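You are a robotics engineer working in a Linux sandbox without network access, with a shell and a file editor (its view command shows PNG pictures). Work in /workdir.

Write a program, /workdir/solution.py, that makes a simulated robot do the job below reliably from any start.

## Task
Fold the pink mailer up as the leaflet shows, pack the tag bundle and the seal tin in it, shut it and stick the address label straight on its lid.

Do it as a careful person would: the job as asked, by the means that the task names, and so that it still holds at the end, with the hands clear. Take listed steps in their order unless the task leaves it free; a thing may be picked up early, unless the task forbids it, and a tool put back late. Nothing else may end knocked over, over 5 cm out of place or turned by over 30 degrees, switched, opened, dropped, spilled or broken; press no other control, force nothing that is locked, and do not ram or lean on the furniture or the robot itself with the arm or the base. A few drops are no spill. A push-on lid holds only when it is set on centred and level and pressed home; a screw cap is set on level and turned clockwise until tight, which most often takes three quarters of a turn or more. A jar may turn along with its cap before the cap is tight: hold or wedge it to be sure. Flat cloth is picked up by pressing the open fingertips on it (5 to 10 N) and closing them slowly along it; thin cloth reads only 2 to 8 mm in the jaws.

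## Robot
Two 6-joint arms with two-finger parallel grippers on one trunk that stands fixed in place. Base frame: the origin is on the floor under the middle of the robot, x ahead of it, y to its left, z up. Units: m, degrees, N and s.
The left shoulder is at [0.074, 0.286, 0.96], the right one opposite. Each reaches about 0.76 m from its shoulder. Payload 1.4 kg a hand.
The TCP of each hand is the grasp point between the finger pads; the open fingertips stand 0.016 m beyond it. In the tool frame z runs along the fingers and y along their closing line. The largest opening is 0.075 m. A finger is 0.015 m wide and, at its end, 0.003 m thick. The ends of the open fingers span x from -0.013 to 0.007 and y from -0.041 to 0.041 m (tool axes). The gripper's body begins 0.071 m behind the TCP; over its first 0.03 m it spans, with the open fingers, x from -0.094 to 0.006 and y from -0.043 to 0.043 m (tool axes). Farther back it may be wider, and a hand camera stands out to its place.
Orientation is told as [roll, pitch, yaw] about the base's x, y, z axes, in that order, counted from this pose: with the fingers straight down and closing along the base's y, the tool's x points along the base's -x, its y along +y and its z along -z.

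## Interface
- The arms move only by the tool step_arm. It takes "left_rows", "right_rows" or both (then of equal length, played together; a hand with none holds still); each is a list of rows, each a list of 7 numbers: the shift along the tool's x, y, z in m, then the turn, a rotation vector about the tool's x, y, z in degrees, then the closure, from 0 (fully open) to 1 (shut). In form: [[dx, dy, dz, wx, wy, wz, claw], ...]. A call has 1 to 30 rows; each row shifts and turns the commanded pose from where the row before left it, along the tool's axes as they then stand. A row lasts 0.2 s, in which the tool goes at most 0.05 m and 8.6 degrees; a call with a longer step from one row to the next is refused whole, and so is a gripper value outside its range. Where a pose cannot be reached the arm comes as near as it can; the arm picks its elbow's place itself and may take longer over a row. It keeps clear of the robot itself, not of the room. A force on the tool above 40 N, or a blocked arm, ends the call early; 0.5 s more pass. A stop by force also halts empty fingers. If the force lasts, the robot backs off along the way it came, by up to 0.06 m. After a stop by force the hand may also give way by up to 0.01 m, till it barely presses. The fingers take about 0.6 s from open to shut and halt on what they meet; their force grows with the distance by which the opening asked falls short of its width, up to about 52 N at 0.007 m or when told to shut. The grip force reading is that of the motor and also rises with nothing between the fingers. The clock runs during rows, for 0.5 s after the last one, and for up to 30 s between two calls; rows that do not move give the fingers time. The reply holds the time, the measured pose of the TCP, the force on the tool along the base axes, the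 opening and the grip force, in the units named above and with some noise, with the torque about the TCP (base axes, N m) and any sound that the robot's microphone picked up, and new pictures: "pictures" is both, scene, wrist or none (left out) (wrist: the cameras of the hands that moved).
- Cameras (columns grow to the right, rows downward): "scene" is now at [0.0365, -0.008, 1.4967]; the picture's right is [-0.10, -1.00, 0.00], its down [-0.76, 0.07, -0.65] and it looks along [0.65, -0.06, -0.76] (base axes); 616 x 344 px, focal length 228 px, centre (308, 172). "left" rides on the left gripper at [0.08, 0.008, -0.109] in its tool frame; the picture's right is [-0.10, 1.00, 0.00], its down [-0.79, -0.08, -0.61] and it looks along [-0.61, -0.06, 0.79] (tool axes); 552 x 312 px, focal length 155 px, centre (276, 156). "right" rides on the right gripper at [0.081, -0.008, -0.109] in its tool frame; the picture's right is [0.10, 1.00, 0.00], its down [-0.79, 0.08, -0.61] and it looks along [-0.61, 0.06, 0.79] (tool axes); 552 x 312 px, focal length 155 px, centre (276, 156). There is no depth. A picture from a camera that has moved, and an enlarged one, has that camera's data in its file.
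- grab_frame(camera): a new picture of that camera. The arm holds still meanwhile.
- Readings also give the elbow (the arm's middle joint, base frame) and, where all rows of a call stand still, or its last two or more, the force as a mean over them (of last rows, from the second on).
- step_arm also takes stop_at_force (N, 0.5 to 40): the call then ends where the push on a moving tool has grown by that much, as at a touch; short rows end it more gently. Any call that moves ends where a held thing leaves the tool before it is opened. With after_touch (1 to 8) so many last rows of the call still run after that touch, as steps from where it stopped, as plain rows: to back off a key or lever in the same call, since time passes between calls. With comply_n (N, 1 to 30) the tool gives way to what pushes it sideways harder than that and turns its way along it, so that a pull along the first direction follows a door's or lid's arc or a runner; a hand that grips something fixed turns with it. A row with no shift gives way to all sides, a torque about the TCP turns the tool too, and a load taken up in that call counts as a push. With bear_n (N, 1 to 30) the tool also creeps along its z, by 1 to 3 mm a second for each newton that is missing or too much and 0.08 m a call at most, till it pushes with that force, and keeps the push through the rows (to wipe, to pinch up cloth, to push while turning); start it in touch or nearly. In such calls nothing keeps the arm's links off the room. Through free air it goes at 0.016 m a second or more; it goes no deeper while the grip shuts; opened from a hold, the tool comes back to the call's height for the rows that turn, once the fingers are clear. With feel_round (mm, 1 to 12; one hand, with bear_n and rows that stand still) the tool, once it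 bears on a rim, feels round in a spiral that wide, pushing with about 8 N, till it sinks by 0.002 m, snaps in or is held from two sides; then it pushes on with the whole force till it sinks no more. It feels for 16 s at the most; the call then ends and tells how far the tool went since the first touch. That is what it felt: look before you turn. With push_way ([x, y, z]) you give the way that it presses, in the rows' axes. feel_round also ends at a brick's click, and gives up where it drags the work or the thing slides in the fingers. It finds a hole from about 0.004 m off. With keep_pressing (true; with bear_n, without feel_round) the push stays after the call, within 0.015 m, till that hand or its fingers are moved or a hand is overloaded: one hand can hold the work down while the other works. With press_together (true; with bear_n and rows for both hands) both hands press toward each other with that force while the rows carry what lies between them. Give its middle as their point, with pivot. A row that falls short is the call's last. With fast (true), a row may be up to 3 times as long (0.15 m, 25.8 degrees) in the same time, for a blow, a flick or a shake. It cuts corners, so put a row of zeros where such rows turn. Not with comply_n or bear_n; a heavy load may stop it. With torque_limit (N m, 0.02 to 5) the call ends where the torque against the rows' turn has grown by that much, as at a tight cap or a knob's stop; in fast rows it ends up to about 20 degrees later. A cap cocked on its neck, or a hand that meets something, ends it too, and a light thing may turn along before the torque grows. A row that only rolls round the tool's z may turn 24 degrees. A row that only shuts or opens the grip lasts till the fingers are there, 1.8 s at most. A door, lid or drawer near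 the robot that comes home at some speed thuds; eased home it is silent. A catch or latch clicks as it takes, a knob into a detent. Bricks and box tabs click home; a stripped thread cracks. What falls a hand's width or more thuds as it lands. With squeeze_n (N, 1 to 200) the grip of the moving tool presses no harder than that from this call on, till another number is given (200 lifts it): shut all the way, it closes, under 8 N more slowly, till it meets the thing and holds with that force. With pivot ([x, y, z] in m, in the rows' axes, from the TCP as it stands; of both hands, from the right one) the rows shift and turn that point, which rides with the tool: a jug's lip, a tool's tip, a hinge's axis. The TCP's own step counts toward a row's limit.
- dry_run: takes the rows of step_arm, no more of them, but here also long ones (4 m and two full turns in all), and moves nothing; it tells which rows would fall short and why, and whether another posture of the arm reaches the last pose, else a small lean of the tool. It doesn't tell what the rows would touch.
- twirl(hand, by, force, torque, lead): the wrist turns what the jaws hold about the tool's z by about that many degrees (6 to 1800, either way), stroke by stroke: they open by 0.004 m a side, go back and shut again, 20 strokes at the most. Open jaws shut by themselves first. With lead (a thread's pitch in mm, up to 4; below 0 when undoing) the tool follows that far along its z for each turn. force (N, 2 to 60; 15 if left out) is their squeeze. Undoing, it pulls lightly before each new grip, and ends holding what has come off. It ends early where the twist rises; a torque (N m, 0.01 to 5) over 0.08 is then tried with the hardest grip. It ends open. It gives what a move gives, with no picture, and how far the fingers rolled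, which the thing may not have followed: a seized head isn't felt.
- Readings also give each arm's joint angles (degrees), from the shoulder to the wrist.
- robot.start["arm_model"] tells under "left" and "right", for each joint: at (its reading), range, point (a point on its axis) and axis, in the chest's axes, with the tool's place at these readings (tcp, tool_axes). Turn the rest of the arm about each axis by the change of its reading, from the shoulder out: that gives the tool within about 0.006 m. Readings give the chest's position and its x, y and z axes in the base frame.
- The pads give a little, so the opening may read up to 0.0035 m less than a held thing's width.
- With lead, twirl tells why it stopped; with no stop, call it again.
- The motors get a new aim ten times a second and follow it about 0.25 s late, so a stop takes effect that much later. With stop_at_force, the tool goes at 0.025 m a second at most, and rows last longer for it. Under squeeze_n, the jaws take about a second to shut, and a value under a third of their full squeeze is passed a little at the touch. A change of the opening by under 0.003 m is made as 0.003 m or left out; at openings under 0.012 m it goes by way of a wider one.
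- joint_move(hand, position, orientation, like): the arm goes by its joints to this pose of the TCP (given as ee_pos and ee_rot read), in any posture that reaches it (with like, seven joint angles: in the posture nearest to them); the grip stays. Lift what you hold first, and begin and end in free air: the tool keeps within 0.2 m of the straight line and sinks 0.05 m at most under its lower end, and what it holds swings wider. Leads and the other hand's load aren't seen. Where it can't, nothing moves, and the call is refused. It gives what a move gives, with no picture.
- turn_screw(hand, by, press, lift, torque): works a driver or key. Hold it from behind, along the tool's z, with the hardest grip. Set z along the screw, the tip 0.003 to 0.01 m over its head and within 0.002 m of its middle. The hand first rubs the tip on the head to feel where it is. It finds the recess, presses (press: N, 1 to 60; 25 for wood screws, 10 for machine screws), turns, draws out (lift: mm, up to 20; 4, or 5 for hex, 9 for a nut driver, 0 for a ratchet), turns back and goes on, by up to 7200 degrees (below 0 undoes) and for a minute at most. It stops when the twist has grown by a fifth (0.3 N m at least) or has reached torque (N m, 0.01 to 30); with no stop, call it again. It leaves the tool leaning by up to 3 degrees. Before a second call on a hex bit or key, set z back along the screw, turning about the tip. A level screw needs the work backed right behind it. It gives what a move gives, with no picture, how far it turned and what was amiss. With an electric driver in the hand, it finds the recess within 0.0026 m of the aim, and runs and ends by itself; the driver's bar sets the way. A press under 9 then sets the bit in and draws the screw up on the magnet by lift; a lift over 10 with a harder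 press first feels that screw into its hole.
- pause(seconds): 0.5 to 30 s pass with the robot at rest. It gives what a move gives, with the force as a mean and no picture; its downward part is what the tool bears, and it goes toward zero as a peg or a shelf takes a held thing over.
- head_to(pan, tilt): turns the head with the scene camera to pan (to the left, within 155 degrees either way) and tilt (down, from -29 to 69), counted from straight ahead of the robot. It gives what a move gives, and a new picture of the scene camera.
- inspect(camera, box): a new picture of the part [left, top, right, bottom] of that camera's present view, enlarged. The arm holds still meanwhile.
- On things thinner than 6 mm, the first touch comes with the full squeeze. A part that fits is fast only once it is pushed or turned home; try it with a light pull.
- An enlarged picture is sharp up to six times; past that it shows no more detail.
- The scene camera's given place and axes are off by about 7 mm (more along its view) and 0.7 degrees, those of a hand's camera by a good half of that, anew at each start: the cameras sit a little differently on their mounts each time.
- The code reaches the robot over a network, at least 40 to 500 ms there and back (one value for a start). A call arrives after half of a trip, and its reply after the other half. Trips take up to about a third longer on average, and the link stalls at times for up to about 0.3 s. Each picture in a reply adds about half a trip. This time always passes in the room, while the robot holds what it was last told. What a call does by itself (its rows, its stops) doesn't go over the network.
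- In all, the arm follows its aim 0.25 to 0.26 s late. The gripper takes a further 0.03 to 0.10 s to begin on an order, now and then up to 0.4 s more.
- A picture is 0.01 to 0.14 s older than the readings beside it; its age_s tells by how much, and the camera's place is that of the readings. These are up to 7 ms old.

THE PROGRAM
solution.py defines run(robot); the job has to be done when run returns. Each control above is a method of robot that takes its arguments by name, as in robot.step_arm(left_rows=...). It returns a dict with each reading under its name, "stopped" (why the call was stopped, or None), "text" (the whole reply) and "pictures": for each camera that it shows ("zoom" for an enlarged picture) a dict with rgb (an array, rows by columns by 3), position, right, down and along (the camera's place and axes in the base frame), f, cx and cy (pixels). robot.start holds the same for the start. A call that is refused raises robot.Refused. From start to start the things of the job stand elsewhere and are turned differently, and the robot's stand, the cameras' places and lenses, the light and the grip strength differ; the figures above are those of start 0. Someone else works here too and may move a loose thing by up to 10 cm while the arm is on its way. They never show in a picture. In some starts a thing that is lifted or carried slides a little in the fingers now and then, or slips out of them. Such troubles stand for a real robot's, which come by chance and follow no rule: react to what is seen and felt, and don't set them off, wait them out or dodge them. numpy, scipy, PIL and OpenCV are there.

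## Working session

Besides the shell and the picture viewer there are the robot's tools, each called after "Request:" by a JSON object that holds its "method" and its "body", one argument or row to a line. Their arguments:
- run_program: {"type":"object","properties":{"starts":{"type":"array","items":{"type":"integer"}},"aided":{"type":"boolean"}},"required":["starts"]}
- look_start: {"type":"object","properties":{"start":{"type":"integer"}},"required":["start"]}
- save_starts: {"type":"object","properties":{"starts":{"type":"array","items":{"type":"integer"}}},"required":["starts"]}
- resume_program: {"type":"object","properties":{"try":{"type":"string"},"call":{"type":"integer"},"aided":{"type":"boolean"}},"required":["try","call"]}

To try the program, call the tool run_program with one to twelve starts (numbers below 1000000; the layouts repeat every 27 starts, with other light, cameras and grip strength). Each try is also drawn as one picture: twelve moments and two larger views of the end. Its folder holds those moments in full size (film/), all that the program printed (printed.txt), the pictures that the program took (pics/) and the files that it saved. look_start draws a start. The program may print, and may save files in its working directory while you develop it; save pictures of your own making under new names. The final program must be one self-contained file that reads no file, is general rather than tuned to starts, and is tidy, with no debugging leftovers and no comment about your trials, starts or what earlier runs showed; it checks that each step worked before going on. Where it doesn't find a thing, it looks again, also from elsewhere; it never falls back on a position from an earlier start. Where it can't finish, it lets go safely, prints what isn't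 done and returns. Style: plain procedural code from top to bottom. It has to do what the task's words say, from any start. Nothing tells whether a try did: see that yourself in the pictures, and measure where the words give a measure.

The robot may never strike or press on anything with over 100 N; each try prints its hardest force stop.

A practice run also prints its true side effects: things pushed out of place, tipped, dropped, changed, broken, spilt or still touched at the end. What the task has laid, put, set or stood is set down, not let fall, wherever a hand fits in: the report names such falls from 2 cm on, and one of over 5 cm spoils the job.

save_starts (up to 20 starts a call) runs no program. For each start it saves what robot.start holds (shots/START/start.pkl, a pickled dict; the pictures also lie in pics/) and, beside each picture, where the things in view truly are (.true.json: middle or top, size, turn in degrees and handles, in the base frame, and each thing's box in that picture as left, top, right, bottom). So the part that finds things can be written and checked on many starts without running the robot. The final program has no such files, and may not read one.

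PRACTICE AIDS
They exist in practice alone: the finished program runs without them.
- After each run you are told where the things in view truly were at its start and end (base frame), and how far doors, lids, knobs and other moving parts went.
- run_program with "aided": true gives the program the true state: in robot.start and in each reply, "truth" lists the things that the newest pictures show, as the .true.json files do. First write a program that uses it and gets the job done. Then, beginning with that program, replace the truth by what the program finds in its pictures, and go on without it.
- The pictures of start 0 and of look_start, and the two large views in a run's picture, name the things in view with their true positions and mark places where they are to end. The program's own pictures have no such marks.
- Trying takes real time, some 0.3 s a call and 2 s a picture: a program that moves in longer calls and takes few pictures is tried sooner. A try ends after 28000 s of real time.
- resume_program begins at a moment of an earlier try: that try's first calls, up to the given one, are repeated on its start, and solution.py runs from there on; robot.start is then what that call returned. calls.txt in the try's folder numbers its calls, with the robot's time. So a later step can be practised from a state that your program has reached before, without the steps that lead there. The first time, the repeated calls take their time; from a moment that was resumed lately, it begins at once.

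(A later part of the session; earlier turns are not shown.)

```bash
cd /workdir; cat src/c_box.py src/d_see.py src/e_plan.py
```

```text
#= The mailer
CARD=0.0015
def mirrored(half): return half+[(-x,y) for x,y in half[::-1]]
def panel(parent,hinge,axis,outline):
    return dict(parent=parent,hinge=np.array([*hinge,0])/1000,axis=np.array([*axis,0.]),outline=np.c_[outline,np.zeros(len(outline))]/1000)
def blank():
    """The mailer's panels, each with the panel and the crease that it hangs on."""
    front=[(83.5,-56),(83.5,-113.3),(11.2,-113.3),(8.6,-107.2),(4.2,-103.9)]
    tuck=[(73.3,223.4),(73.3,255),(71.6,263),(66.8,270.6),(60,275.5),(51.5,277.3)]
    ear=np.array([(83.5,58.5),(135.3,58.5),(135.3,96.3),(110.5,110.7),(83.5,112.2)])
    outer=np.array([(85.8,-56.8),(143.8,-56.8),(143.8,56.8),(85.8,56.8)])
    rim=np.array([(143.8,-54),(148.6,-53.5),(148.6,53.5),(143.8,54)])
    inner=np.array([(148.6,-53.5),(205.3,-50.7),(205.3,50.7),(148.6,53.5)])
    wing=np.array([(78,115),(93,121.3),(102.5,128.5),(113,140.5),(127.4,163),(127.4,202),(78,219.8)])
    panels={'base':panel(None,(0,0),(1,0),mirrored([(85.8,-56),(85.8,56)]))}
    panels['front']=panel('base',(0,-56),(-1,0),mirrored(front))
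    panels['back']=panel('base',(0,56),(1,0),mirrored([(83.5,56),(83.5,113.8)]))
    panels['lid']=panel('back',(0,113.8),(1,0),mirrored([(78,113.8),(78,223.4)]))
    panels['tuck']=panel('lid',(0,223.4),(1,0),mirrored(tuck))
    for side,s in (('right',1),('left',-1)):
        panels[side+' front ear']=panel('front',(s*83.5,0),(0,-s),ear*[s,-1])
        panels[side+' back ear']=panel('back',(s*83.5,0),(0,-s),ear*[s,1])
        panels[side+' wall']=panel('base',(s*85.8,0),(0,-s),outer*[s,1])
        panels[side+' rim']=panel(side+' wall',(s*143.8,0),(0,-s),rim*[s,1])
        panels[side+' lining']=panel(side+' rim',(s*148.6,0),(0,-s),inner*[s,1])
        panels[side+' wing']=panel('lid',(s*78,0),(0,-s),wing*[s,1])
    return panels
PANELS=blank()
NAMES=list(PANELS)
CREASES=NAMES[1:]
def layout():
    """Which panel lies at each square millimetre of the flat blank, or -1."""
    index=np.full((600,600),-1,'i2')
    for k,P in enumerate(PANELS.values()): cv2.fillPoly(index,[np.round(P['outline'][:,:2]*1000+300).astype('i4')],k)
    return index
LAYOUT=layout()
def panel_at(points):
    cell=np.clip(points[...,:2]*1000+300.5,0,599).astype(int)
    return LAYOUT[cell[...,1],cell[...,0]]
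def borders(step):
    """Points along all panels' borders: panel, place, outward direction, panel beyond."""
    rows=[]
    for k,P in enumerate(PANELS.values()):
        corners=P['outline']; following=np.roll(corners,-1,0); sense=np.sign(np.cross(corners,following)[:,2].sum())
        for a,b in zip(corners,following):
            count=round(np.linalg.norm(b-a)/step); outward=sense*np.cross(unit(b-a),Z)
            rows+=[(k,*(a+(b-a)*(j+0.5)/count),*outward) for j in range(count)]
    rows=np.array(rows); owner,points,outward=rows[:,0].astype(int),rows[:,1:4],rows[:,4:]; beyond=panel_at(points+0.0012*outward)
    return owner,points,outward,np.where(beyond==owner,-1,beyond)
OWNER,BORDER,OUTWARD,BEYOND=borders(0.006)
def panel_points(k):
    grid=np.array([(x,y,0) for x in np.arange(-0.2,0.21,0.016) for y in np.arange(-0.104,0.28,0.016)])
    return np.r_[PANELS[NAMES[k]]['outline'],BORDER[OWNER==k][::2],grid[panel_at(grid)==k]]
POINTS={name:panel_points(k) for k,name in enumerate(NAMES)}
def lying_at(x,y,yaw): return dict(p=np.array([x,y,DESK+CARD/2]),R=turn(Z,yaw))
def frames(box):
    """Each panel's rotation and shift from the flat blank to where it is in this state."""
    placed={'base':(box['R'],box['p'])}
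    for name in CREASES:
        P=PANELS[name]; R,p=placed[P['parent']]; fold=turn(P['axis'],box[name])
        placed[name]=(R@fold,p+R@(P['hinge']-fold@P['hinge']))
    return placed
def spot(box,name,x,y,z=0):
    R,p=frames(box)[name]
    return R@np.array([x,y,z])/1000+p
def card(box,names=NAMES):
    placed=frames(box)
    return thick(np.concatenate([np.zeros((0,3))]+[POINTS[n]@placed[n][0].T+placed[n][1] for n in names]),CARD/2)
def branch(name):
    """A panel and all that hang on it."""
    return [name]+[m for n in CREASES if PANELS[n]['parent']==name for m in branch(n)]
def side_parts(hand): return [hand+part for part in (' wall',' rim',' lining',' front ear',' back ear')]
def all_but(*names): return [n for n in NAMES if n not in names]
def raised(points): return points[points[:,2]>DESK+0.004]
def tipped(box,tilt,about=0.056,**angles):
    """The mailer with its front lifted by tilt, about the line y = about of its base."""
    R=box['R']@turn(X,-tilt)
    return dict(box,R=R,p=box['p']+(box['R']-R)@[0,about,0],**angles)
def tilt_of(box): return -np.degrees(np.arcsin(box['R'][2,1]))
def level(box):
    flat=tipped(box,-tilt_of(box))
    return dict(flat,**lying_at(*flat['p'][:2],heading(box['R'])))
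#= Fitting the mailer to a picture
def camera(picture):
    axes=Rotation.from_matrix(np.array([picture['right'],picture['down'],picture['along']]).T).as_matrix()
    return dict(p=np.array(picture['position'],float),R=axes,f=picture['f'],centre=np.array([picture['cx'],picture['cy']])-0.5,rgb=picture['rgb'])
def shifted(cam,change,about):
    """The camera moved by change[:3] and turned by change[3:] about a point."""
    R=rotation(change[3:6])
    return dict(cam,R=R@cam['R'],p=about+R@(cam['p']-about)+change[:3])
def project(cam,points):
    local=(points-cam['p'])@cam['R']
    return cam['centre']+cam['f']*local[...,:2]/np.maximum(local[...,2:],1e-3)
def blur(image,sigma): return cv2.GaussianBlur(image,(0,0),sigma)
def tints(rgb):
    """Red and blue against green, less the cast that shows on the wood, and the brightness."""
    r,g,b=cv2.split(blur(rgb.astype('f4'),0.7)); red,blue,light=(r-g)/(r+g+20),(b-g)/(b+g+20),(r+g+b)/3
    wood=(red-blue>0.28)&(red+blue<0)&(light>55); cast=float(np.median((red+blue)[wood]))/2+0.043 if wood.mean()>0.02 else 0
    return red-cast,blue-cast,light
def lines(image,floor):
    """Edges as doubled-angle vectors, so that both flanks of a thin line add up."""
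    dy,dx=np.gradient(image)
    return np.dstack([dx*dx-dy*dy,2*dx*dy])/(dx*dx+dy*dy+floor**2)[...,None]
def prepared(cam):
    """The camera with its picture sorted into pink card, wood, edges and what the robot hides."""
    red,blue,light=tints(cam['rgb']); magenta=np.clip(red+blue,-0.12,0.16)
    pink=ramp(magenta,0.02,0.08)*ramp(red,0.01,0.05)*ramp(light,15,30)
    wood=ramp(red-blue,0.14,0.24)*ramp(-magenta,-0.02,0.02)*ramp(light,35,55)
    near=cv2.dilate(blur(pink,1),np.ones((7,7)))[...,None]; edges=(lines(np.log(light+15),0.045)+lines(pink,0.15))*near
    robot=cv2.morphologyEx((cam.get('robot',0)*(pink+wood<0.4)).astype('u1'),cv2.MORPH_OPEN,np.ones((3,3)))
    return dict(cam,pink=pink,wood=wood,magenta=magenta,edges=blur(edges,0.8),wide_edges=blur(edges,2)*1.5,worth=(pink-0.25-0.75*wood)*(1-robot),hidden=cv2.dilate(robot,np.ones((7,7))))
def silhouette(placed,cam,shrink=1):
    mask=np.zeros(np.array(cam['rgb'].shape[:2])//shrink,'u1')
    for name,(R,p) in placed.items():
        corners=PANELS[name]['outline']@R.T+p
        if ((corners-cam['p'])@cam['R'][:,2]).min()>0.01: cv2.fillPoly(mask,[np.round(((project(cam,corners)+0.5)/shrink-0.5)*16).astype('i4')],1,shift=4)
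    return mask
def border_points(box,cam):
    """The panels' rotations and shifts, and their borders on the faces toward the camera."""
    R,p=map(np.array,zip(*frames(box).values())); facing=R[:,:,2]*np.sign(np.sum(R[:,:,2]*(cam['p']-p),1))[:,None]
    return R,p,np.einsum('nij,nj->ni',R[OWNER],BORDER)+(p+facing*CARD/2)[OWNER]
def visible_borders(box,cam):
    """The border points that show as edges: indices, pixels, outward normals, length in pixels."""
    R,p,points=border_points(box,cam); eye=np.einsum('kji,kj->ki',R,cam['p']-p)[:,None]; rays=(points-cam['p'])@R
    share=-eye[...,2]/(rays[...,2]+1e-9); hidden=((share>0)&(share<0.9985)&(panel_at(eye+share[...,None]*rays)==np.arange(len(R))[:,None])).any(0)
    uv=project(cam,points); outward=np.einsum('nij,nj->ni',R[OWNER],OUTWARD)
    along=project(cam,points+0.001*np.cross(R[OWNER,:,2],outward))-uv; length=np.linalg.norm(along,axis=1)+1e-9
    normal=along[:,::-1]*[1,-1]/length[:,None]; normal*=np.sign(np.sum(normal*(project(cam,points+0.001*outward)-uv),1))[:,None]
    smooth=(BEYOND>=0)&(np.sum(R[OWNER,:,2]*R[BEYOND,:,2],1)>0.9); height,width=cam['pink'].shape
    inside=(uv>4).all(1)&(uv<[width-5,height-5]).all(1)&((points-cam['p'])@cam['R'][:,2]>0.03)
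    i=np.flatnonzero(inside&~hidden&~smooth); i=i[cam['hidden'][tuple(uv[i,::-1].astype(int).T)]==0]
    return i,uv[i],normal[i],length[i]*np.where(BEYOND[i]<0,6,3)
def edge_strength(edges,uv,normal):
    pixel=np.round(uv).astype(int); found=edges[np.clip(pixel[...,1],0,len(edges)-1),np.clip(pixel[...,0],0,edges.shape[1]-1)]
    return found[...,0]*(normal[...,0]**2-normal[...,1]**2)+found[...,1]*2*normal[...,0]*normal[...,1]
def likeness(box,cam):
    """How well a state of the mailer explains the picture's pink area and edges."""
    _,uv,normal,length=visible_borders(box,cam); cell=tuple((uv[:,::-1]/2).astype(int).T)
    # Borders that fall on one another share the edge that they lie on.
    crowd=np.zeros(np.array(cam['pink'].shape)//2,'f4'); np.add.at(crowd,cell,length); length=length/np.maximum(1,blur(crowd,1.6)[cell]*2)
    return length@(np.minimum(edge_strength(cam['wide_edges'],uv,normal),0.7)-0.22)+0.12*cv2.sumElems(silhouette(frames(box),cam)*cam['worth'])[0]
def matches(box,cam,reach,inner):
    """For each visible border point, the nearest edge of the picture across it."""
    i,uv,normal,_=visible_borders(box,cam); mask=silhouette(frames(box),cam).astype('f4'); steps=np.arange(-reach-4,reach+4.1,0.5)
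    outline=(sample(mask,uv+2.5*normal)<0.1)&(sample(mask,uv+5*normal)<0.1)&(sample(mask,uv-2.5*normal)>0.9)
    path=uv[:,None]+steps[:,None]*normal[:,None]; magenta,pink,wood=(sample(cam[k],path) for k in ('magenta','pink','wood'))
    drop=(magenta[:,6:-10]-magenta[:,10:-6])/0.15*pink[:,2:-14]*(1-pink[:,14:-2])*(0.5*inner+wood[:,14:-2])
    strength=np.where(outline[:,None],drop,0.6*inner*edge_strength(cam['edges'],path[:,8:-8],normal[:,None]))
    steps=steps[8:-8]; peak=np.argmax(strength*(1-0.4*(steps/reach)**2),1); weight=np.maximum(strength,0)**2*(np.abs(steps-steps[peak,None])<1.6)
    offset=weight@steps/(weight.sum(1)+1e-9); good=strength.max(1)>0.25
    return dict(i=i[good],uv=(uv+offset[:,None]*normal)[good],normal=normal[good],weight=np.where(outline,1,0.4)[good],tried=int((outline|inner).sum()))
def fit(make,x,spread,reaches,inner=False):
    """Refine the numbers x, from which make() builds a mailer and a camera, on the edges."""
    x=np.array(x,float); spread=np.array(spread,float); first=x.copy(); identity=np.eye(len(x))
    def errors(x,found):
        box,cam=make(x)
        return np.sum((project(cam,border_points(box,cam)[2][found['i']])-found['uv'])*found['normal'],1)
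    for reach in reaches:
        found=matches(*make(x),reach,inner); error=errors(x,found); change=np.zeros(len(x))
        slopes=np.array([(errors(x+0.01*step,found)-error)/0.01 for step in np.diag(spread)]).T
        for scale in np.maximum(reach/np.array([2,4,8]),[1.2,1,0.8]):
            weight=found['weight']/(1+((error+slopes@change)/scale)**2)**2/max(scale,1.5)**2; certainty=slopes.T@(slopes*weight[:,None])+identity
            change=-np.linalg.solve(certainty,slopes.T@(weight*error)+(x-first)/spread)
        x=x+change*spread
    agreeing=int(np.sum(np.abs(error+slopes@change)<1.5))
    return x,dict(agreeing=agreeing,share=agreeing/max(found['tried'],1),doubt=np.sqrt(np.diag(np.linalg.inv(certainty)))*spread)
def slid(box,x,y,yaw): return dict(box,p=box['p']+[x,y,0],R=turn(Z,yaw)@box['R'])
def best_places(box,cam,reach,yaws):
    """For each turn of the mailer, the shift within reach at which its silhouette fits best."""
    worth=cv2.resize(cam['worth'],None,fx=0.25,fy=0.25,interpolation=cv2.INTER_AREA); middle=box['p']+0.03*Z
    per_metre=(project(cam,middle+0.01*np.array([X,Y]))-project(cam,middle))/0.01/4; pad=int(reach*np.abs(per_metre).max())+1
    padded=np.pad(worth,pad); shifts=np.dstack(np.meshgrid(*[np.arange(-pad,pad+1)]*2))@np.linalg.inv(per_metre); far=np.linalg.norm(shifts,axis=2)>reach; found=[]
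    for yaw in yaws:
        mask=silhouette(frames(slid(box,0,0,yaw)),cam,4).astype('f4'); score=cv2.matchTemplate(padded,mask,cv2.TM_CCORR)-1e6*far
        found.append((score.max(),slid(box,*shifts.reshape(-1,2)[score.argmax()],yaw)))
    return [state for _,state in sorted(found,key=lambda f:-f[0])]
def scanned(box,cam,name,angles,merit,onward=None):
    """The best angle for one crease; the onward crease may bend back to make up for it."""
    states=[dict(box,**{name:angle}) for angle in [box[name],*angles]]
    if onward: states+=[dict(box,**{name:box[name]+step,onward:box[onward]-share*step}) for step in (-30,-24,-18,-12,-6,6,12,18) for share in (0.7,1,1.3)]
    return max(states,key=merit)
def refined(box,cam,spreads,reaches):
    def make(x): return dict(tipped(slid(box,*x[:3]),x[3]),**dict(zip(CREASES,x[4:]))),cam
    x,quality=fit(make,[0,0,0,0]+[box[n] for n in CREASES],spreads,reaches,True)
    return make(x)[0],quality
def estimate(guesses,cam,moved,tilt=0.01):
    """The state of the mailer in a picture. The creases that were moved may have any angle."""
    guess=guesses[0]; free=sorted((n for n in CREASES if n not in S['locked'] and (n in moved or guess[n] or not n.endswith(('rim','lining')))),key=lambda n:n not in moved)
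    spreads=[0.02,0.02,5,tilt]+[6 if n in moved else 3 if n in free else 0.01 for n in CREASES]; onward={'back':'lid','lid':'tuck'}; results=[]
    def merit(box): return likeness(box,cam)-sum((0.1 if n in moved else 0.3 if guess[n] else 0.6)*abs(box[n]-guess[n])+max(0,min(0,guess[n])-box[n]-3) for n in free)
    def improved(box,names,step):
        for name in names:
            angles=np.arange(min(0,guess[name])-12,126,step) if name in moved else box[name]+step*np.array([-4,-3,-2,-1,1,2,3,4])
            box=scanned(box,cam,name,angles,merit,onward.get(name) if box[name]>10 else None)
        box=max([box]+best_places(box,cam,0.02,(-6,-3,0,3,6))[:2],key=merit)
        return refined(box,cam,spreads,(8,5,3))
    rough=[improved(box,[n for n in free if n in moved or abs(guess[n])>12],6) for box in guesses+best_places(guess,cam,0.04,range(-18,19,3))[:1]]
    box,quality=max(rough,key=lambda option:merit(option[0]))
    for step in (6,3): box,quality=improved(box,free,step)
    return dict(box,**{n:0 for n in free if abs(box[n])<7 and (n!='lid' or box['back']<66)}),quality
#= Keeping clear
# The hand in tool axes from the fingertip: a wedge of fingers, a block, and balls behind it.
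FINGER=np.array([(x,3+0.3*d,-d) for d in (0,15,35,60,85) for x in (6,0.5-0.49*d,-5-0.98*d)])/1000
BODY=np.array([(x,y,-d) for x in (6,-27,-60,-94) for y in (-43,0,43) for d in (87,117)])/1000
BALLS=np.array([(-44,0,-130),(-44,0,-160),(85,0,-133),(50,0,-150),(15,0,-155),(-44,0,-182)])/1000
RADII=np.array([33,36,25,16,18]+[40]*8)/1000
WEDGE=np.array([(1,0,0,6),(-1,0,0.98,5),(0,1,0.3,3),(0,-1,0.3,3),(0,0,1,0),(0,0,-1,87)])/[1,1,1,1000]
CORNERS=np.array([(x,y,0) for x in (-5,6) for y in (-3,3)])/1000
NOTHING=np.zeros((0,4))
def carried(points,tip,R): return tip[...,None,:]+points@np.swapaxes(R,-1,-2)
def arm_balls(hand,tip,R):
    q=np.radians(joints(hand,tip,R)); upper,_,pitch=np.moveaxis(np.cumsum(q[...,1:4],-1),-1,0)[...,None]
    out=np.stack([np.cos(q[...,0]),np.sin(q[...,0]),0*q[...,0]],-1); near=carried(BALLS,tip,R); centre=near[...,-1,:]
    elbow=shoulder(hand)+out*(0.02+0.264*np.sin(upper))+Z*0.264*np.cos(upper); wrist=centre-0.074*(out*np.cos(pitch)-Z*np.sin(pitch))
    motor=centre+0.045*(out*np.sin(pitch)+Z*np.cos(pitch))
    return thick(np.concatenate([near,motor[...,None,:],np.linspace(wrist,elbow,6,axis=-2)],-2),RADII)
def shape(hand,tip,R,claw):
    finger=FINGER+[0,0.0375*(1-claw),0]
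    return np.concatenate([thick(carried(np.r_[finger,finger*[1,-1,1],BODY],tip,R)),arm_balls(hand,tip,R)],-2)
def gap(hand,tip,R,claw,things,fingers=True):
    """The distance from the hand and forearm, in one or many poses, to the nearest thing."""
    x,y,z=np.moveaxis((things[:,:3]-tip[...,None,:])@R*1000,-1,0); y=np.abs(y); beside=y-37.5*(1-claw)
    near=np.max([x-6,-94-x,y-43,z+87,-117-z],0)
    if fingers: near=np.minimum(near,np.max([x-6,(0.98*z-5-x)/1.4,-beside,(beside-3+0.3*z)/1.04,z,-z-87],0))
    balls=arm_balls(hand,tip,R); apart=cdist(balls[...,:3].reshape(-1,3),things[:,:3]).reshape(*balls.shape[:-1],-1)
    return (np.minimum(near/1000,(apart-RADII[:,None]).min(-2))-things[:,3]).min(-1,initial=1)
def headroom(hand,tip,R,claw):
    """The distance to the robot's own mounting plate, and of all but the fingertips to the desk."""
    balls=shape(hand,tip,R,claw); x,_,z,radius=np.moveaxis(balls,-1,0); at_tip=np.linalg.norm(balls[...,:3]-tip[...,None,:],axis=-1)<0.065
    ahead,above=x-0.164,np.abs(z-0.825)-0.05; plate=np.hypot(np.maximum(ahead,0),np.maximum(above,0))+np.minimum(np.maximum(ahead,above),0)-radius
    return np.minimum((z-radius+at_tip).min(-1)-DESK+0.012*(tip[...,2]<DESK),plate.min(-1))
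def thinned(things): return things[np.unique(np.round(things/0.012),axis=0,return_index=True)[1]]
def sweep(hand,stances):
    """The room that an arm takes up in these stances; the robot keeps widest of the wrist."""
    balls=np.concatenate([shape(hand,*s[:3]) for s in stances]); balls[:,3]+=np.where(balls[:,3]==RADII[-1],0.024,0.01)
    return balls
def around(hand):
    """The other hand and the things on the desk."""
    other=OTHER[hand]
    return np.r_[sweep(other,[(*S[other]['goal'],S[other]['claw'])]),S['room']]
def shortfall(value,wish): return np.maximum(0,1-value/wish)**2*10
def trouble(hand,tip,R,claw,things,wish=0.02):
    """What a stance costs: nothing if it is well within reach and clear of all."""
    return shortfall(reachable(hand,tip,R),12)+3*shortfall(headroom(hand,tip,R,claw),0.02)+shortfall(gap(hand,tip,R,claw,things),wish)
def worst(hand,stances,things,wish=0.02):
    tips,axes,claws=map(np.array,zip(*[s[:3] for s in stances]))
    return max(trouble(hand,tips[claws==c],axes[claws==c],c,things,wish).max() for c in set(claws))
def cheapest(options): return min(options,key=lambda option:option[0],default=(np.inf,None))
def affordable(option,what,limit=25):
    log(what,'cost %.1f'%option[0])
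    if option[0]>limit: raise RuntimeError('found no room to '+what)
    return option[1]
def leanings(tilts,rolls):
    """Tool axes that lean from straight down by these angles, to all sides and rolled all round."""
    sides=[(tilt,side) for tilt in tilts for side in np.linspace(0,360,max(1,round(tilt*0.45)),endpoint=False)]
    return np.array([rotation(tilt*turn(Z,side)[:,0])@turn(Z,roll)@DOWN for tilt,side in sides for roll in np.arange(rolls)*360/rolls])
STANCES=leanings((0,13,26,39,52,65,75),18)
def route(hand,tip,R,claw,margin):
    """Stances that lead by the joints to this one, keeping the margin except where an end lies closer."""
    things=np.r_[card(S['box']),around(hand)]; first,last=joints(hand,*S[hand]['goal']),joints(hand,tip,R); chance=np.random.default_rng(0)
    def room(q):
        pose=tip_pose(hand,q)
        return min(gap(hand,*pose,claw,things),headroom(hand,*pose,claw),pose[0][2]-DESK)
    def apart(a,b): return np.abs((b-a)*[1,1,1,0.5,0.4,0.25]).max()
    ends=[(q,room(q)) for q in (first,last)]
    def clear(q,k): return room(q)>min(margin,*(near+0.002*(1-k/400)*apart(q,end) for end,near in ends))-0.004-k*2e-5
    def free(way,k):
        steps=np.concatenate([np.linspace(a,b,int(apart(a,b)/2.5)+3)[1:-1] for a,b in zip(way,way[1:])])
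        return all(clear(q,k) for q in chance.permutation(steps))
    if free([first,last],0): return [(tip,R,claw)]
    for k in range(450):
        scatter=0.6+k/250; shares=([0.5],[0.05,0.95],[0.2],[0.8],[0.2,0.8])[k%5]
        stops=[np.clip(first+share*(last-first)+scatter*chance.normal([0,-8,-8,10,0,0],[12,10,12,15,12,10]),LOW+3,HIGH-3) for share in shares]
        if all(clear(q,k) and reachable(hand,*tip_pose(hand,q))>2 for q in stops) and free([first,*stops,last],k):
            log_if(k>100,'route',k)
            return [(*tip_pose(hand,q),claw) for q in stops]+[(tip,R,claw)]
    raise RuntimeError('found no free way for the %s hand'%hand)
def go(hand,way,**options): move({hand:way},**options)
def travel(hand,stance,margin=0.025): go(hand,route(hand,*stance[:3],margin),by_joints=True)
def drawn_back(stance,distance): return stance[0]-distance*stance[1][:,2],*stance[1:3]
def lifted_by(stance,height,claw=None): return stance[0]+height*Z,stance[1],claw or stance[2]
def back_off(hand,distance=0.045):
    stance=(*S[hand]['goal'],None); go(hand,[stance,drawn_back(stance,distance)])
def parked(hand): return np.array([0.27,0.48*SIDE[hand],1.0]),turn(Z,25*SIDE[hand])@turn(Y,-10)@DOWN,1
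def is_parked(hand): return np.linalg.norm(S[hand]['goal'][0]-parked(hand)[0])<0.001
def park(*hands):
    """Take the hands out of the way; open jaws stay open, so that they catch nothing."""
    for hand in hands or HANDS:
        if not is_parked(hand): travel(hand,(*parked(hand)[:2],S[hand]['claw']))
```

```bash
cd /workdir; cat src/f_cal.py src/g_room.py src/m_run.py; cat dev/b.py; cat dev/s.sh dev/f.sh dev/ed.py
```

```text
#= Finding the arms' flaws
def hand_camera(view,flaws):
    """The camera of a view, placed as the flawed arm truly holds it."""
    hand,cam=view['hand'],view['cam']; tip,R=view['reading']; true_tip,true_R=tip_pose(hand,true_joints(hand,joints(hand,tip,R),flaws,view['sense']))
    return dict(cam,p=true_tip+true_R@((cam['p']-tip)@R+flaws[10:13]),R=true_R@rotation(flaws[13:])@R.T@cam['R'])
def flaws_from(views,box):
    """Both arms' flaws and the blank's true place, from the hand cameras' views of the blank."""
    centre=spot(box,'base',0,50); usual=np.r_[USUAL_FLAWS,USUAL_FLAWS,0,0,0]; spread=np.r_[FLAW_SPREAD,FLAW_SPREAD,0.008,0.008,0.8]; x=np.zeros(len(usual))
    def parts(x):
        values=usual+x*spread
        return dict(left=values[:16],right=values[16:32]),np.r_[values[32:34],0,0,0,values[34]]
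    def errors(x,seen):
        flaws,drift=parts(x); found=[x]
        for view,cam,doubt in seen:
            cam,expected=shifted(cam,drift,centre),hand_camera(view,flaws[view['hand']]); R=cam['R']@expected['R'].T
            found.append(np.r_[cam['p']+R@(centre-expected['p'])-centre,rotation_vector(R)]/doubt)
        return np.concatenate(found)
    for reaches in ((20,12,12,8,4,3),(8,5,3,3)):
        flaws,drift=parts(x); seen=[]
        for view in views:
            cam=shifted(hand_camera(view,flaws[view['hand']]),-drift,centre)
            if not x.any(): cam=dict(cam,p=cam['p']+box['p']-best_places(box,cam,0.05,[0])[0]['p'])
            change,quality=fit(lambda change:(box,shifted(cam,change,centre)),np.zeros(6),[0.015]*3+[4]*3,reaches)
            if quality['agreeing']>50: seen.append((view,shifted(cam,change,centre),np.hypot(quality['doubt']/2,[0.0012]*3+[0.3]*3)))
        x=least_squares(errors,x,args=(seen,),loss='cauchy',f_scale=3,max_nfev=12).x
    flaws,drift=parts(x); sound=np.abs(errors(x,seen)[len(x):]).reshape(-1,6).max(1)<5
    counts=[sum(ok for ok,(view,*_) in zip(sound,seen) if view['hand']==hand) for hand in HANDS]
    return flaws,dict(box,p=centre+turn(Z,drift[5])@(box['p']-centre)+drift[:3],R=turn(Z,drift[5])@box['R']),min(counts)
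def viewpoints(hand,centre,count,slant=25):
    """Stances of widely differing joint angles from which the hand's camera looks down on a place."""
    chance=np.random.default_rng(0); things=thinned(np.r_[around(hand),raised(card(S['box']))])
    for steep,far in ((0.72,0.32),(0.6,0.38),(0.45,0.46)):
        axes=STANCES[chance.integers(len(STANCES),size=6000)]; sight=axes@turn(Y,-slant)[:,2]
        tips=centre-sight*chance.uniform(0.22,far,(len(axes),1))-axes@[0.08,0,-0.125]+chance.normal(0,0.03,sight.shape)
        fine=(sight[:,2]<-steep)&(tips[:,2]>DESK+0.07)&(reachable(hand,tips,axes)>10); tips,axes=tips[fine],axes[fine]
        if fine.any(): fine=(headroom(hand,tips,axes,0)>0.05)&(gap(hand,tips,axes,0,things)>0.05); tips,axes=tips[fine],axes[fine]
        if len(tips)>=3*count: break
    if len(tips)<count: raise RuntimeError('the %s hand cannot look from there'%hand)
    rays=centre-tips-axes@[0.08,0,-0.125]; q=joints(hand,tips,axes)*[2,1.5,1,1,1,0.6]; chosen=[np.argmin(rays[:,2]/np.linalg.norm(rays,axis=1)+np.abs(q[:,5])/1000)]
    while len(chosen)<count: chosen.append(cdist(q,q[chosen]).min(1).argmax())
    return [(tips[k],axes[k],0) for k in chosen]
def hand_view(hand):
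    """A picture of a hand's camera, with the readings that go with it."""
    wait(0.5); picture=S['robot'].grab_frame(camera=hand)['pictures'][hand]
    return dict(hand=hand,reading=reading(hand),sense=S[hand]['sense'],cam=prepared(camera(picture)))
def seen_by(hand): return hand_camera(hand_view(hand),S[hand]['flaws'])
def rest_head(box):
    """Find how the head camera truly sits, given where the blank truly lies."""
    S['head flaw']=(np.zeros(6),Z); cam=snapshot(*middle_of(box,S['head'])); centre=spot(box,'base',0,50)
    near=best_places(box,cam,0.06,[0])[0]; first=np.r_[box['p']-near['p'],0,0,0]
    change,quality=fit(lambda change:(box,shifted(cam,change,centre)),first,[0.03]*3+[2]*3,(12,12,8,5,3,3))
    S['head flaw']=(change,centre); log('head',change*[1e3,1e3,1e3,1,1,1],quality)
    return quality['agreeing']>100
#= Finding the things on the desk
BOARD_TOP=DESK+0.009
FEEDER_TOP=BOARD_TOP+0.075
def rectangle(left,right,near,far): return np.array([(left,near),(right,near),(right,far),(left,far)])/1000
def disc(radius): return np.array([turn(Z,a)[:2,0] for a in range(0,360,15)])*radius/1000
def grid(centre,half,cell,z):
    steps=np.arange(-round(half/cell),round(half/cell)+1)*cell
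    return np.dstack(np.broadcast_arrays(centre[0]+steps[:,None],centre[1]+steps,z))
def overhead(cam,image,points):
    """What an image of this camera shows at a grid of points."""
    uv=project(cam,points).astype('f4'); fine=np.linalg.norm(uv[len(uv)//2,1+len(uv)//2]-uv[len(uv)//2,len(uv)//2])
    return cv2.remap(blur(image.astype('f4'),max(0.3,fine/2.5)),uv,None,cv2.INTER_LINEAR)
def stencil(outline,hole,yaw,cell,size):
    """A kernel that averages over an outline, without its hole."""
    mask=np.zeros((2*size+1,2*size+1),'u1')
    for corners,value in ((outline,255),(hole,0)):
        if corners is not None: cv2.fillPoly(mask,[np.round(((corners@turn(Z,yaw)[:2,:2].T/cell*(1-0.5*cell/np.abs(corners).max())+size)[:,::-1])*16).astype('i4')],value,cv2.LINE_AA,4)
    return (mask/mask.sum()).astype('f4')
def colours(cam):
    """Maps of the parts of a picture that have each colour, whatever the light."""
    red,blue,light=tints(cam['rgb']); wood=cam['wood']>0.5
    warmth,usual=(np.percentile((red-blue)[wood],70),np.median(light[wood])) if wood.mean()>0.03 else (0.38,115)
    cool,light,teal=warmth-red+blue,light/usual,ramp(-red,0.02,0.14)*ramp(-blue,-0.16,-0.08)
    white=ramp(cool,0.2,0.34)*ramp(light,0.8,1.25)*(1-cam['pink']); cream=ramp(cool,0.19,0.3)*ramp(light,0.6,1)*(1-cam['pink'])*(1-teal)
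    pale=ramp(-red-blue,-0.14,-0.09)*ramp(red,-0.06,0)*(1-cam['wood'])*ramp(light,0.4,0.7)
    return dict(white=white,cream=cream,pale=pale,dark=ramp(-light,-0.85,-0.6),teal=teal,star=cam['pink']*ramp(blur(cream,4),0.1,0.25))
# Each thing's symmetry, and its looks from above as (colour, weight, outline, hole).
LOOKS={'label':(360,[('white',1,rectangle(-30,30,-42.5,42.5),None),('white',-0.6,rectangle(-38,38,-50,50),rectangle(-30,30,-42.5,42.5)),('dark',0.7,rectangle(-58,58,-16,98),rectangle(-32,32,-44,44))]),
'tag bundle':(180,[('cream',1,rectangle(-38,38,-21,21),None),('cream',-1,rectangle(-46,46,-29,29),rectangle(-38,38,-21,21)),('star',2.2,rectangle(-18,18,-10,10),None),('star',-2.2,rectangle(-34,34,-19,19),rectangle(-20,20,-12,12))]),
'seal tin':(1,[('teal',2.2,disc(21),None),('teal',-2.2,disc(32),disc(23))])}
LOOKS['stuck label']=(180,[(colour,1.3*np.sign(weight),*area) for colour,weight,*area in LOOKS['label'][1][:2]])
LOOKS['packed tag bundle']=(180,[('pale',1.3*weight,*area) for _,weight,*area in LOOKS['tag bundle'][1][:2]])
def search(name,cam,centre,half,cell,yaws):
    layers=LOOKS[name][1]; size=int(max(np.linalg.norm(layer[2],axis=1).max() for layer in layers)/cell)+2; points=grid(centre,half+size*cell,cell,centre[2])
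    maps=colours(cam); views={colour:overhead(cam,maps[colour],points) for colour,*_ in layers}; points=points[size:-size,size:-size]; options=[]
    for yaw in yaws:
        score=sum(weight*cv2.matchTemplate(views[colour],stencil(outline,hole,yaw,cell,size),cv2.TM_CCORR) for colour,weight,outline,hole in layers)
        score=blur(score,0.002/cell); options.append((-score.max(),dict(p=points.reshape(-1,3)[score.argmax()],R=turn(Z,yaw),score=score.max())))
    return cheapest(options)[1]
def locate(name,cam,centre,half):
    """The place near centre that looks most like this thing, with a score near 1 if it is there."""
    symmetry=LOOKS[name][0]; rough=search(name,cam,centre,half,0.003,range(0,symmetry,10))
    return search(name,cam,rough['p'],0.008,0.001,heading(rough['R'])+np.arange(-9,10,1.5)*(symmetry>1) if symmetry>1 else [0])
def placed(thing,points): return thing['p']+points@thing['R'].T
def block(xs,ys,zs): return np.array([(x,y,z) for x in xs for y in ys for z in zs],float)/1000
def place_feeder(label):
    """Note the feeder, which stands under the label's inner end, and the label's sticky free end."""
    sides=np.linspace(-60,60,9); points=block(sides,sides+41,(0,-20,-40,-60)); shell=(np.abs(points[:,:2]-[0,0.041]).max(1)>0.059)|(points[:,2]==0)
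    end=np.r_[block(range(-36,37,12),[-26],[0]),block(range(-30,31,10),[-42],[0])]
    S['label']=label; S['feeder']=thick(placed(label,points[shell]),0.002); S['room']=np.r_[S['fixed'],S['feeder'],thick(placed(label,end),0.003)]
def front_edge(cam):
    """The desk's front edge, as its inward normal and that normal's product with its points."""
    light=tints(cam['rgb'])[2]; top=cam['wood']*ramp(light/np.median(light[cam['wood']>0.5]),0.55,0.75)
    points=grid((0.45,0),0.45,0.002,DESK)[50:250,50::3]; wood,pink=overhead(cam,top,points),overhead(cam,cam['pink'],points); found=[]
    for j in range(wood.shape[1]):
        i=np.argmax(np.convolve(wood[:,j],np.ones(15)/15,'valid')>0.8)
        if i>10 and pink[i-10:i+5,j].mean()<0.2 and wood[i-10:i-4,j].max()<0.3: found.append(points[i+8,j]-X*0.002*(wood[i-6:i+9,j].sum()-0.5))
    if len(found)<12: raise RuntimeError('found no edge of the desk')
    found=np.array(found); pairs=np.random.default_rng(0).integers(len(found),size=(200,2))
    normals=[unit(np.cross(found[max(pair)]-found[min(pair)],Z)) for pair in pairs if pair[0]!=pair[1]]; starts=[found[a] for a,b in pairs if a!=b]
    on_line=max((np.abs((found-start)@normal)<0.003 for normal,start in zip(normals,starts)),key=np.sum)
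    slope,at=np.polyfit(found[on_line,1],found[on_line,0],1); normal=unit([1,-slope,0])
    # A dark moulding carries the top on beyond the veneer.
    return normal,normal[0]*at-0.057
def inside_edge(points): return points@S['edge'][0]-S['edge'][1]
def on_board(points,margin=0.):
    local=(points-S['label']['p'])@S['label']['R']
    return (np.abs(local[...,0])<0.087-margin)&(np.abs(local[...,1]+0.045)<0.162-margin)
def map_desk(cam):
    """Note how much room each place on the desk has, and where things stand in the hands' way."""
    points=grid((0.4,0),0.7,0.005,DESK); label=S['label']
    bare=(overhead(cam,cam['wood'],points)>0.4)|(overhead(cam,cv2.dilate(silhouette(frames(S['box']),cam),np.ones((7,7))),points)>0.1)|(inside_edge(points)<0.2)
    clutter=cv2.morphologyEx((~bare).astype('u1'),cv2.MORPH_OPEN,np.ones((4,4)))>0
    # The board's things hide the desk behind them, but nothing stands there.
    shade=np.zeros(cam['pink'].shape,'u1'); corners=placed(label,np.r_[block((-90,90),(-210,120),(-84,-55)),block((-65,65),(-45,105),[0])])
    cv2.fillConvexPoly(shade,cv2.convexHull(project(cam,corners).astype('i4')),1); clutter&=overhead(cam,cv2.dilate(shade,np.ones((5,5))),points)<0.1
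    S['space']=distance_transform_edt(~(clutter|on_board(points)))*0.005
    rim=points[(np.abs(distance_transform_edt(clutter)-3)<0.5)&(np.abs(points[...,1])<0.62)&(points[...,0]<0.82)]; rim=rim[np.unique(np.round(rim/0.035),axis=0,return_index=True)[1]]
    S['fixed']=np.concatenate([thick(rim+Z*z+X*0.2*z,0.02) for z in (0.02,0.07,0.12,0.17,0.22)])
    place_feeder(label)
def space(places):
    """The distance to the nearest thing on the desk, from places given as x + iy."""
    return sample(S['space'],np.stack([places.imag+0.7,places.real+0.3],-1)/0.005)
def snapshot(centre=None,half=0.):
    """A picture of the head camera: all of it, or enlarged to what lies within half of centre."""
    if centre is None: picture=S['robot'].grab_frame(camera='scene')['pictures']['scene']
    else: picture=enlarged(centre,half)
    cam=shifted(camera(picture),*S['head flaw'])
    return prepared(dict(cam,robot=robot_in(cam)))
def robot_in(cam):
    """A generous mask of where the arms and their mounting plate show in a picture."""
    mask=np.zeros(cam['rgb'].shape[:2],'u1'); cv2.fillConvexPoly(mask,project(cam,block((60,160),(-450,450),[865])[[0,1,3,2]]).astype('i4'),1)
    for hand in HANDS:
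        balls=shape(hand,*where(hand),S[hand]['claw']); sizes=cam['f']*(balls[:,3]*1.4+0.016)/np.maximum((balls[:,:3]-cam['p'])@cam['R'][:,2],0.1)
        for (u,v),size in zip(np.clip(project(cam,balls[:,:3]),-9999,9999),sizes): cv2.circle(mask,(int(u),int(v)),int(size),1,-1)
    return mask
def enlarged(centre,half):
    cam=S['head']; height,width=cam['rgb'].shape[:2]; tall=np.clip(cam['f']*half/((centre-cam['p'])@cam['R'][:,2]),height/12,height/2); size=np.array([tall*width/height,tall])
    middle=np.clip(project(cam,centre),size,[width,height]-size)
    return S['robot'].inspect(camera='scene',box=[int(v) for v in (*(middle-size),*(middle+size))])['pictures']['zoom']
def middle_of(box,cam):
    """Where to point the head camera, and how widely, to see all of the mailer."""
    points=card(box)[:,:3]; uv=project(cam,points); low,high=uv.min(0),uv.max(0); depth=(box['p']-cam['p'])@cam['R'][:,2]
    return cam['p']+depth*cam['R']@[*((low+high)/2-cam['centre'])/cam['f'],1],max((high-low)*[0.56,1])/2*depth/cam['f']+0.045
def find_mailer(box,cam,swing=180):
    """Where on the desk a mailer in this state lies, turned by swing at most, from a wide picture."""
    points=grid((0.42,0.05),0.5,0.005,DESK); pink=cv2.morphologyEx((overhead(cam,cam['pink'],points)>0.5).astype('u1'),cv2.MORPH_OPEN,np.ones((5,5)))
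    count,patches,sizes,_=cv2.connectedComponentsWithStats(pink)
    if count<2: raise RuntimeError('cannot see the mailer')
    centre=points[patches==1+sizes[1:,cv2.CC_STAT_AREA].argmax()].mean(0); box=dict(box,p=box['p']*Z+centre*[1,1,0])
    options=[refined(state,cam,[0.03,0.03,8,0.01]+[0.01]*len(CREASES),(6,4,3))[0] for state in best_places(box,cam,0.16,range(-swing,swing,5))[:6]]
    return max(options,key=lambda state:likeness(state,cam))
#= The job
def run(robot):
    stages=[('fold the mailer up',fold_up),('pack it',pack_up),('shut it',shut_up),('stick the label on',label_up)]; begin(robot)
    while stages:
        try: stages[0][1](); stages.pop(0)
        except Exception as snag:
            print('Giving up: %s. Not done: %s.'%(snag,', '.join(what for what,_ in stages))); let_go(); return
    print('The mailer is folded, packed, shut and labelled.')
import sys,base64,pickle,glob,zlib,numpy as np
src=''.join(open(p).read() for p in sorted(glob.glob('/workdir/src/*.py')))+open('/workdir/dev/hooks.py').read()
for a in sys.argv[1:]:
    if a.endswith('.pkl'):
        n,tag,st=pickle.load(open(a,'rb')); print(a.split('/')[1],'resume at call',n); st['head']={k:st['head'][k] for k in ('p','R','f','centre')}
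        st['packed']=set(st['packed']); st.setdefault('goods',{})
        for h in ('left','right'): st[h].pop('lens',0); st[h].setdefault('load',None)
        src+='BLOBS.append(%r)\n'%base64.b64encode(zlib.compress(pickle.dumps((n,tag,st))))
    elif a.endswith('.py'): src+=open(a).read()
    else: k,v=a.split('='); src+='DEV[%r]=%r\n'%(k,int(v) if v.isdigit() else v)
open('/workdir/solution.py','w').write(src); compile(src,'solution.py','exec')
#!/bin/bash
# usage: s.sh RUNGLOB... : short summary of each run
for g in "$@"; do for d in /workdir/runs/$g*/; do echo "=== $(basename $d) $(grep -c '' $d/calls.txt) calls"; python3 - $d <<'P'
import sys,re
L=open(sys.argv[1]+'log.txt').read().split('\n'); out=[]; tag=None; n=0
for l in L:
    m=re.match(r'\[(\d+)\] (.*)',l)
    if not m: continue
    t=m[2].strip()
    if t.startswith('####'): out.append(' %s@%s:'%(t.split()[1],m[1]))
    elif t.startswith('=='): out.append('n' if 'slide' in t or 'toward' in t else '*')
    elif re.match('SNAG|STOP|FINISHED|FAILED|HALT|askew|LABEL end|stopped: stopped.*(force|blocked)',t): out.append(' <%s %s>'%(m[1],t[:70]))
    elif t.startswith('poor'): out.append('p')
    elif t.startswith('!!'): out.append('!')
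    elif ' cost ' in t and float(t.split()[-1])>12: out.append('{%s}'%t.replace('the ','').replace(' cost',''))
print(re.sub('!+','!',''.join(out))); print(L[-3] if 'FAILED' in '\n'.join(L[-14:]) else '')
P
done; done
#!/bin/bash
# usage: f.sh RUN START from to
cut -c1-${C:-130} /workdir/runs/$1_start$2/log.txt | grep -v '^  \+[~^F]\|sight\|held thing' | awk -F'[][]' -v a=$3 -v b=$4 '$2>=a && $2<=b' | grep -v 'push the mailer\|== slide\|nudge' | sed 's/^\[\([0-9]*\)\] */\1 /'
def sub(f,a,b):
    p='/workdir/src/'+f; s=open(p).read(); assert s.count(a)==1,(f,a[:50],s.count(a)); open(p,'w').write(s.replace(a,b))
def redef(f,name,text):
    import re
    p='/workdir/src/'+f; s=open(p).read(); m=re.search(r'^def %s\(.*?(?=^\S|\Z)'%name,s,re.S|re.M); assert m,name
    open(p,'w').write(s[:m.start()]+text.lstrip('\n')+s[m.end():])
```

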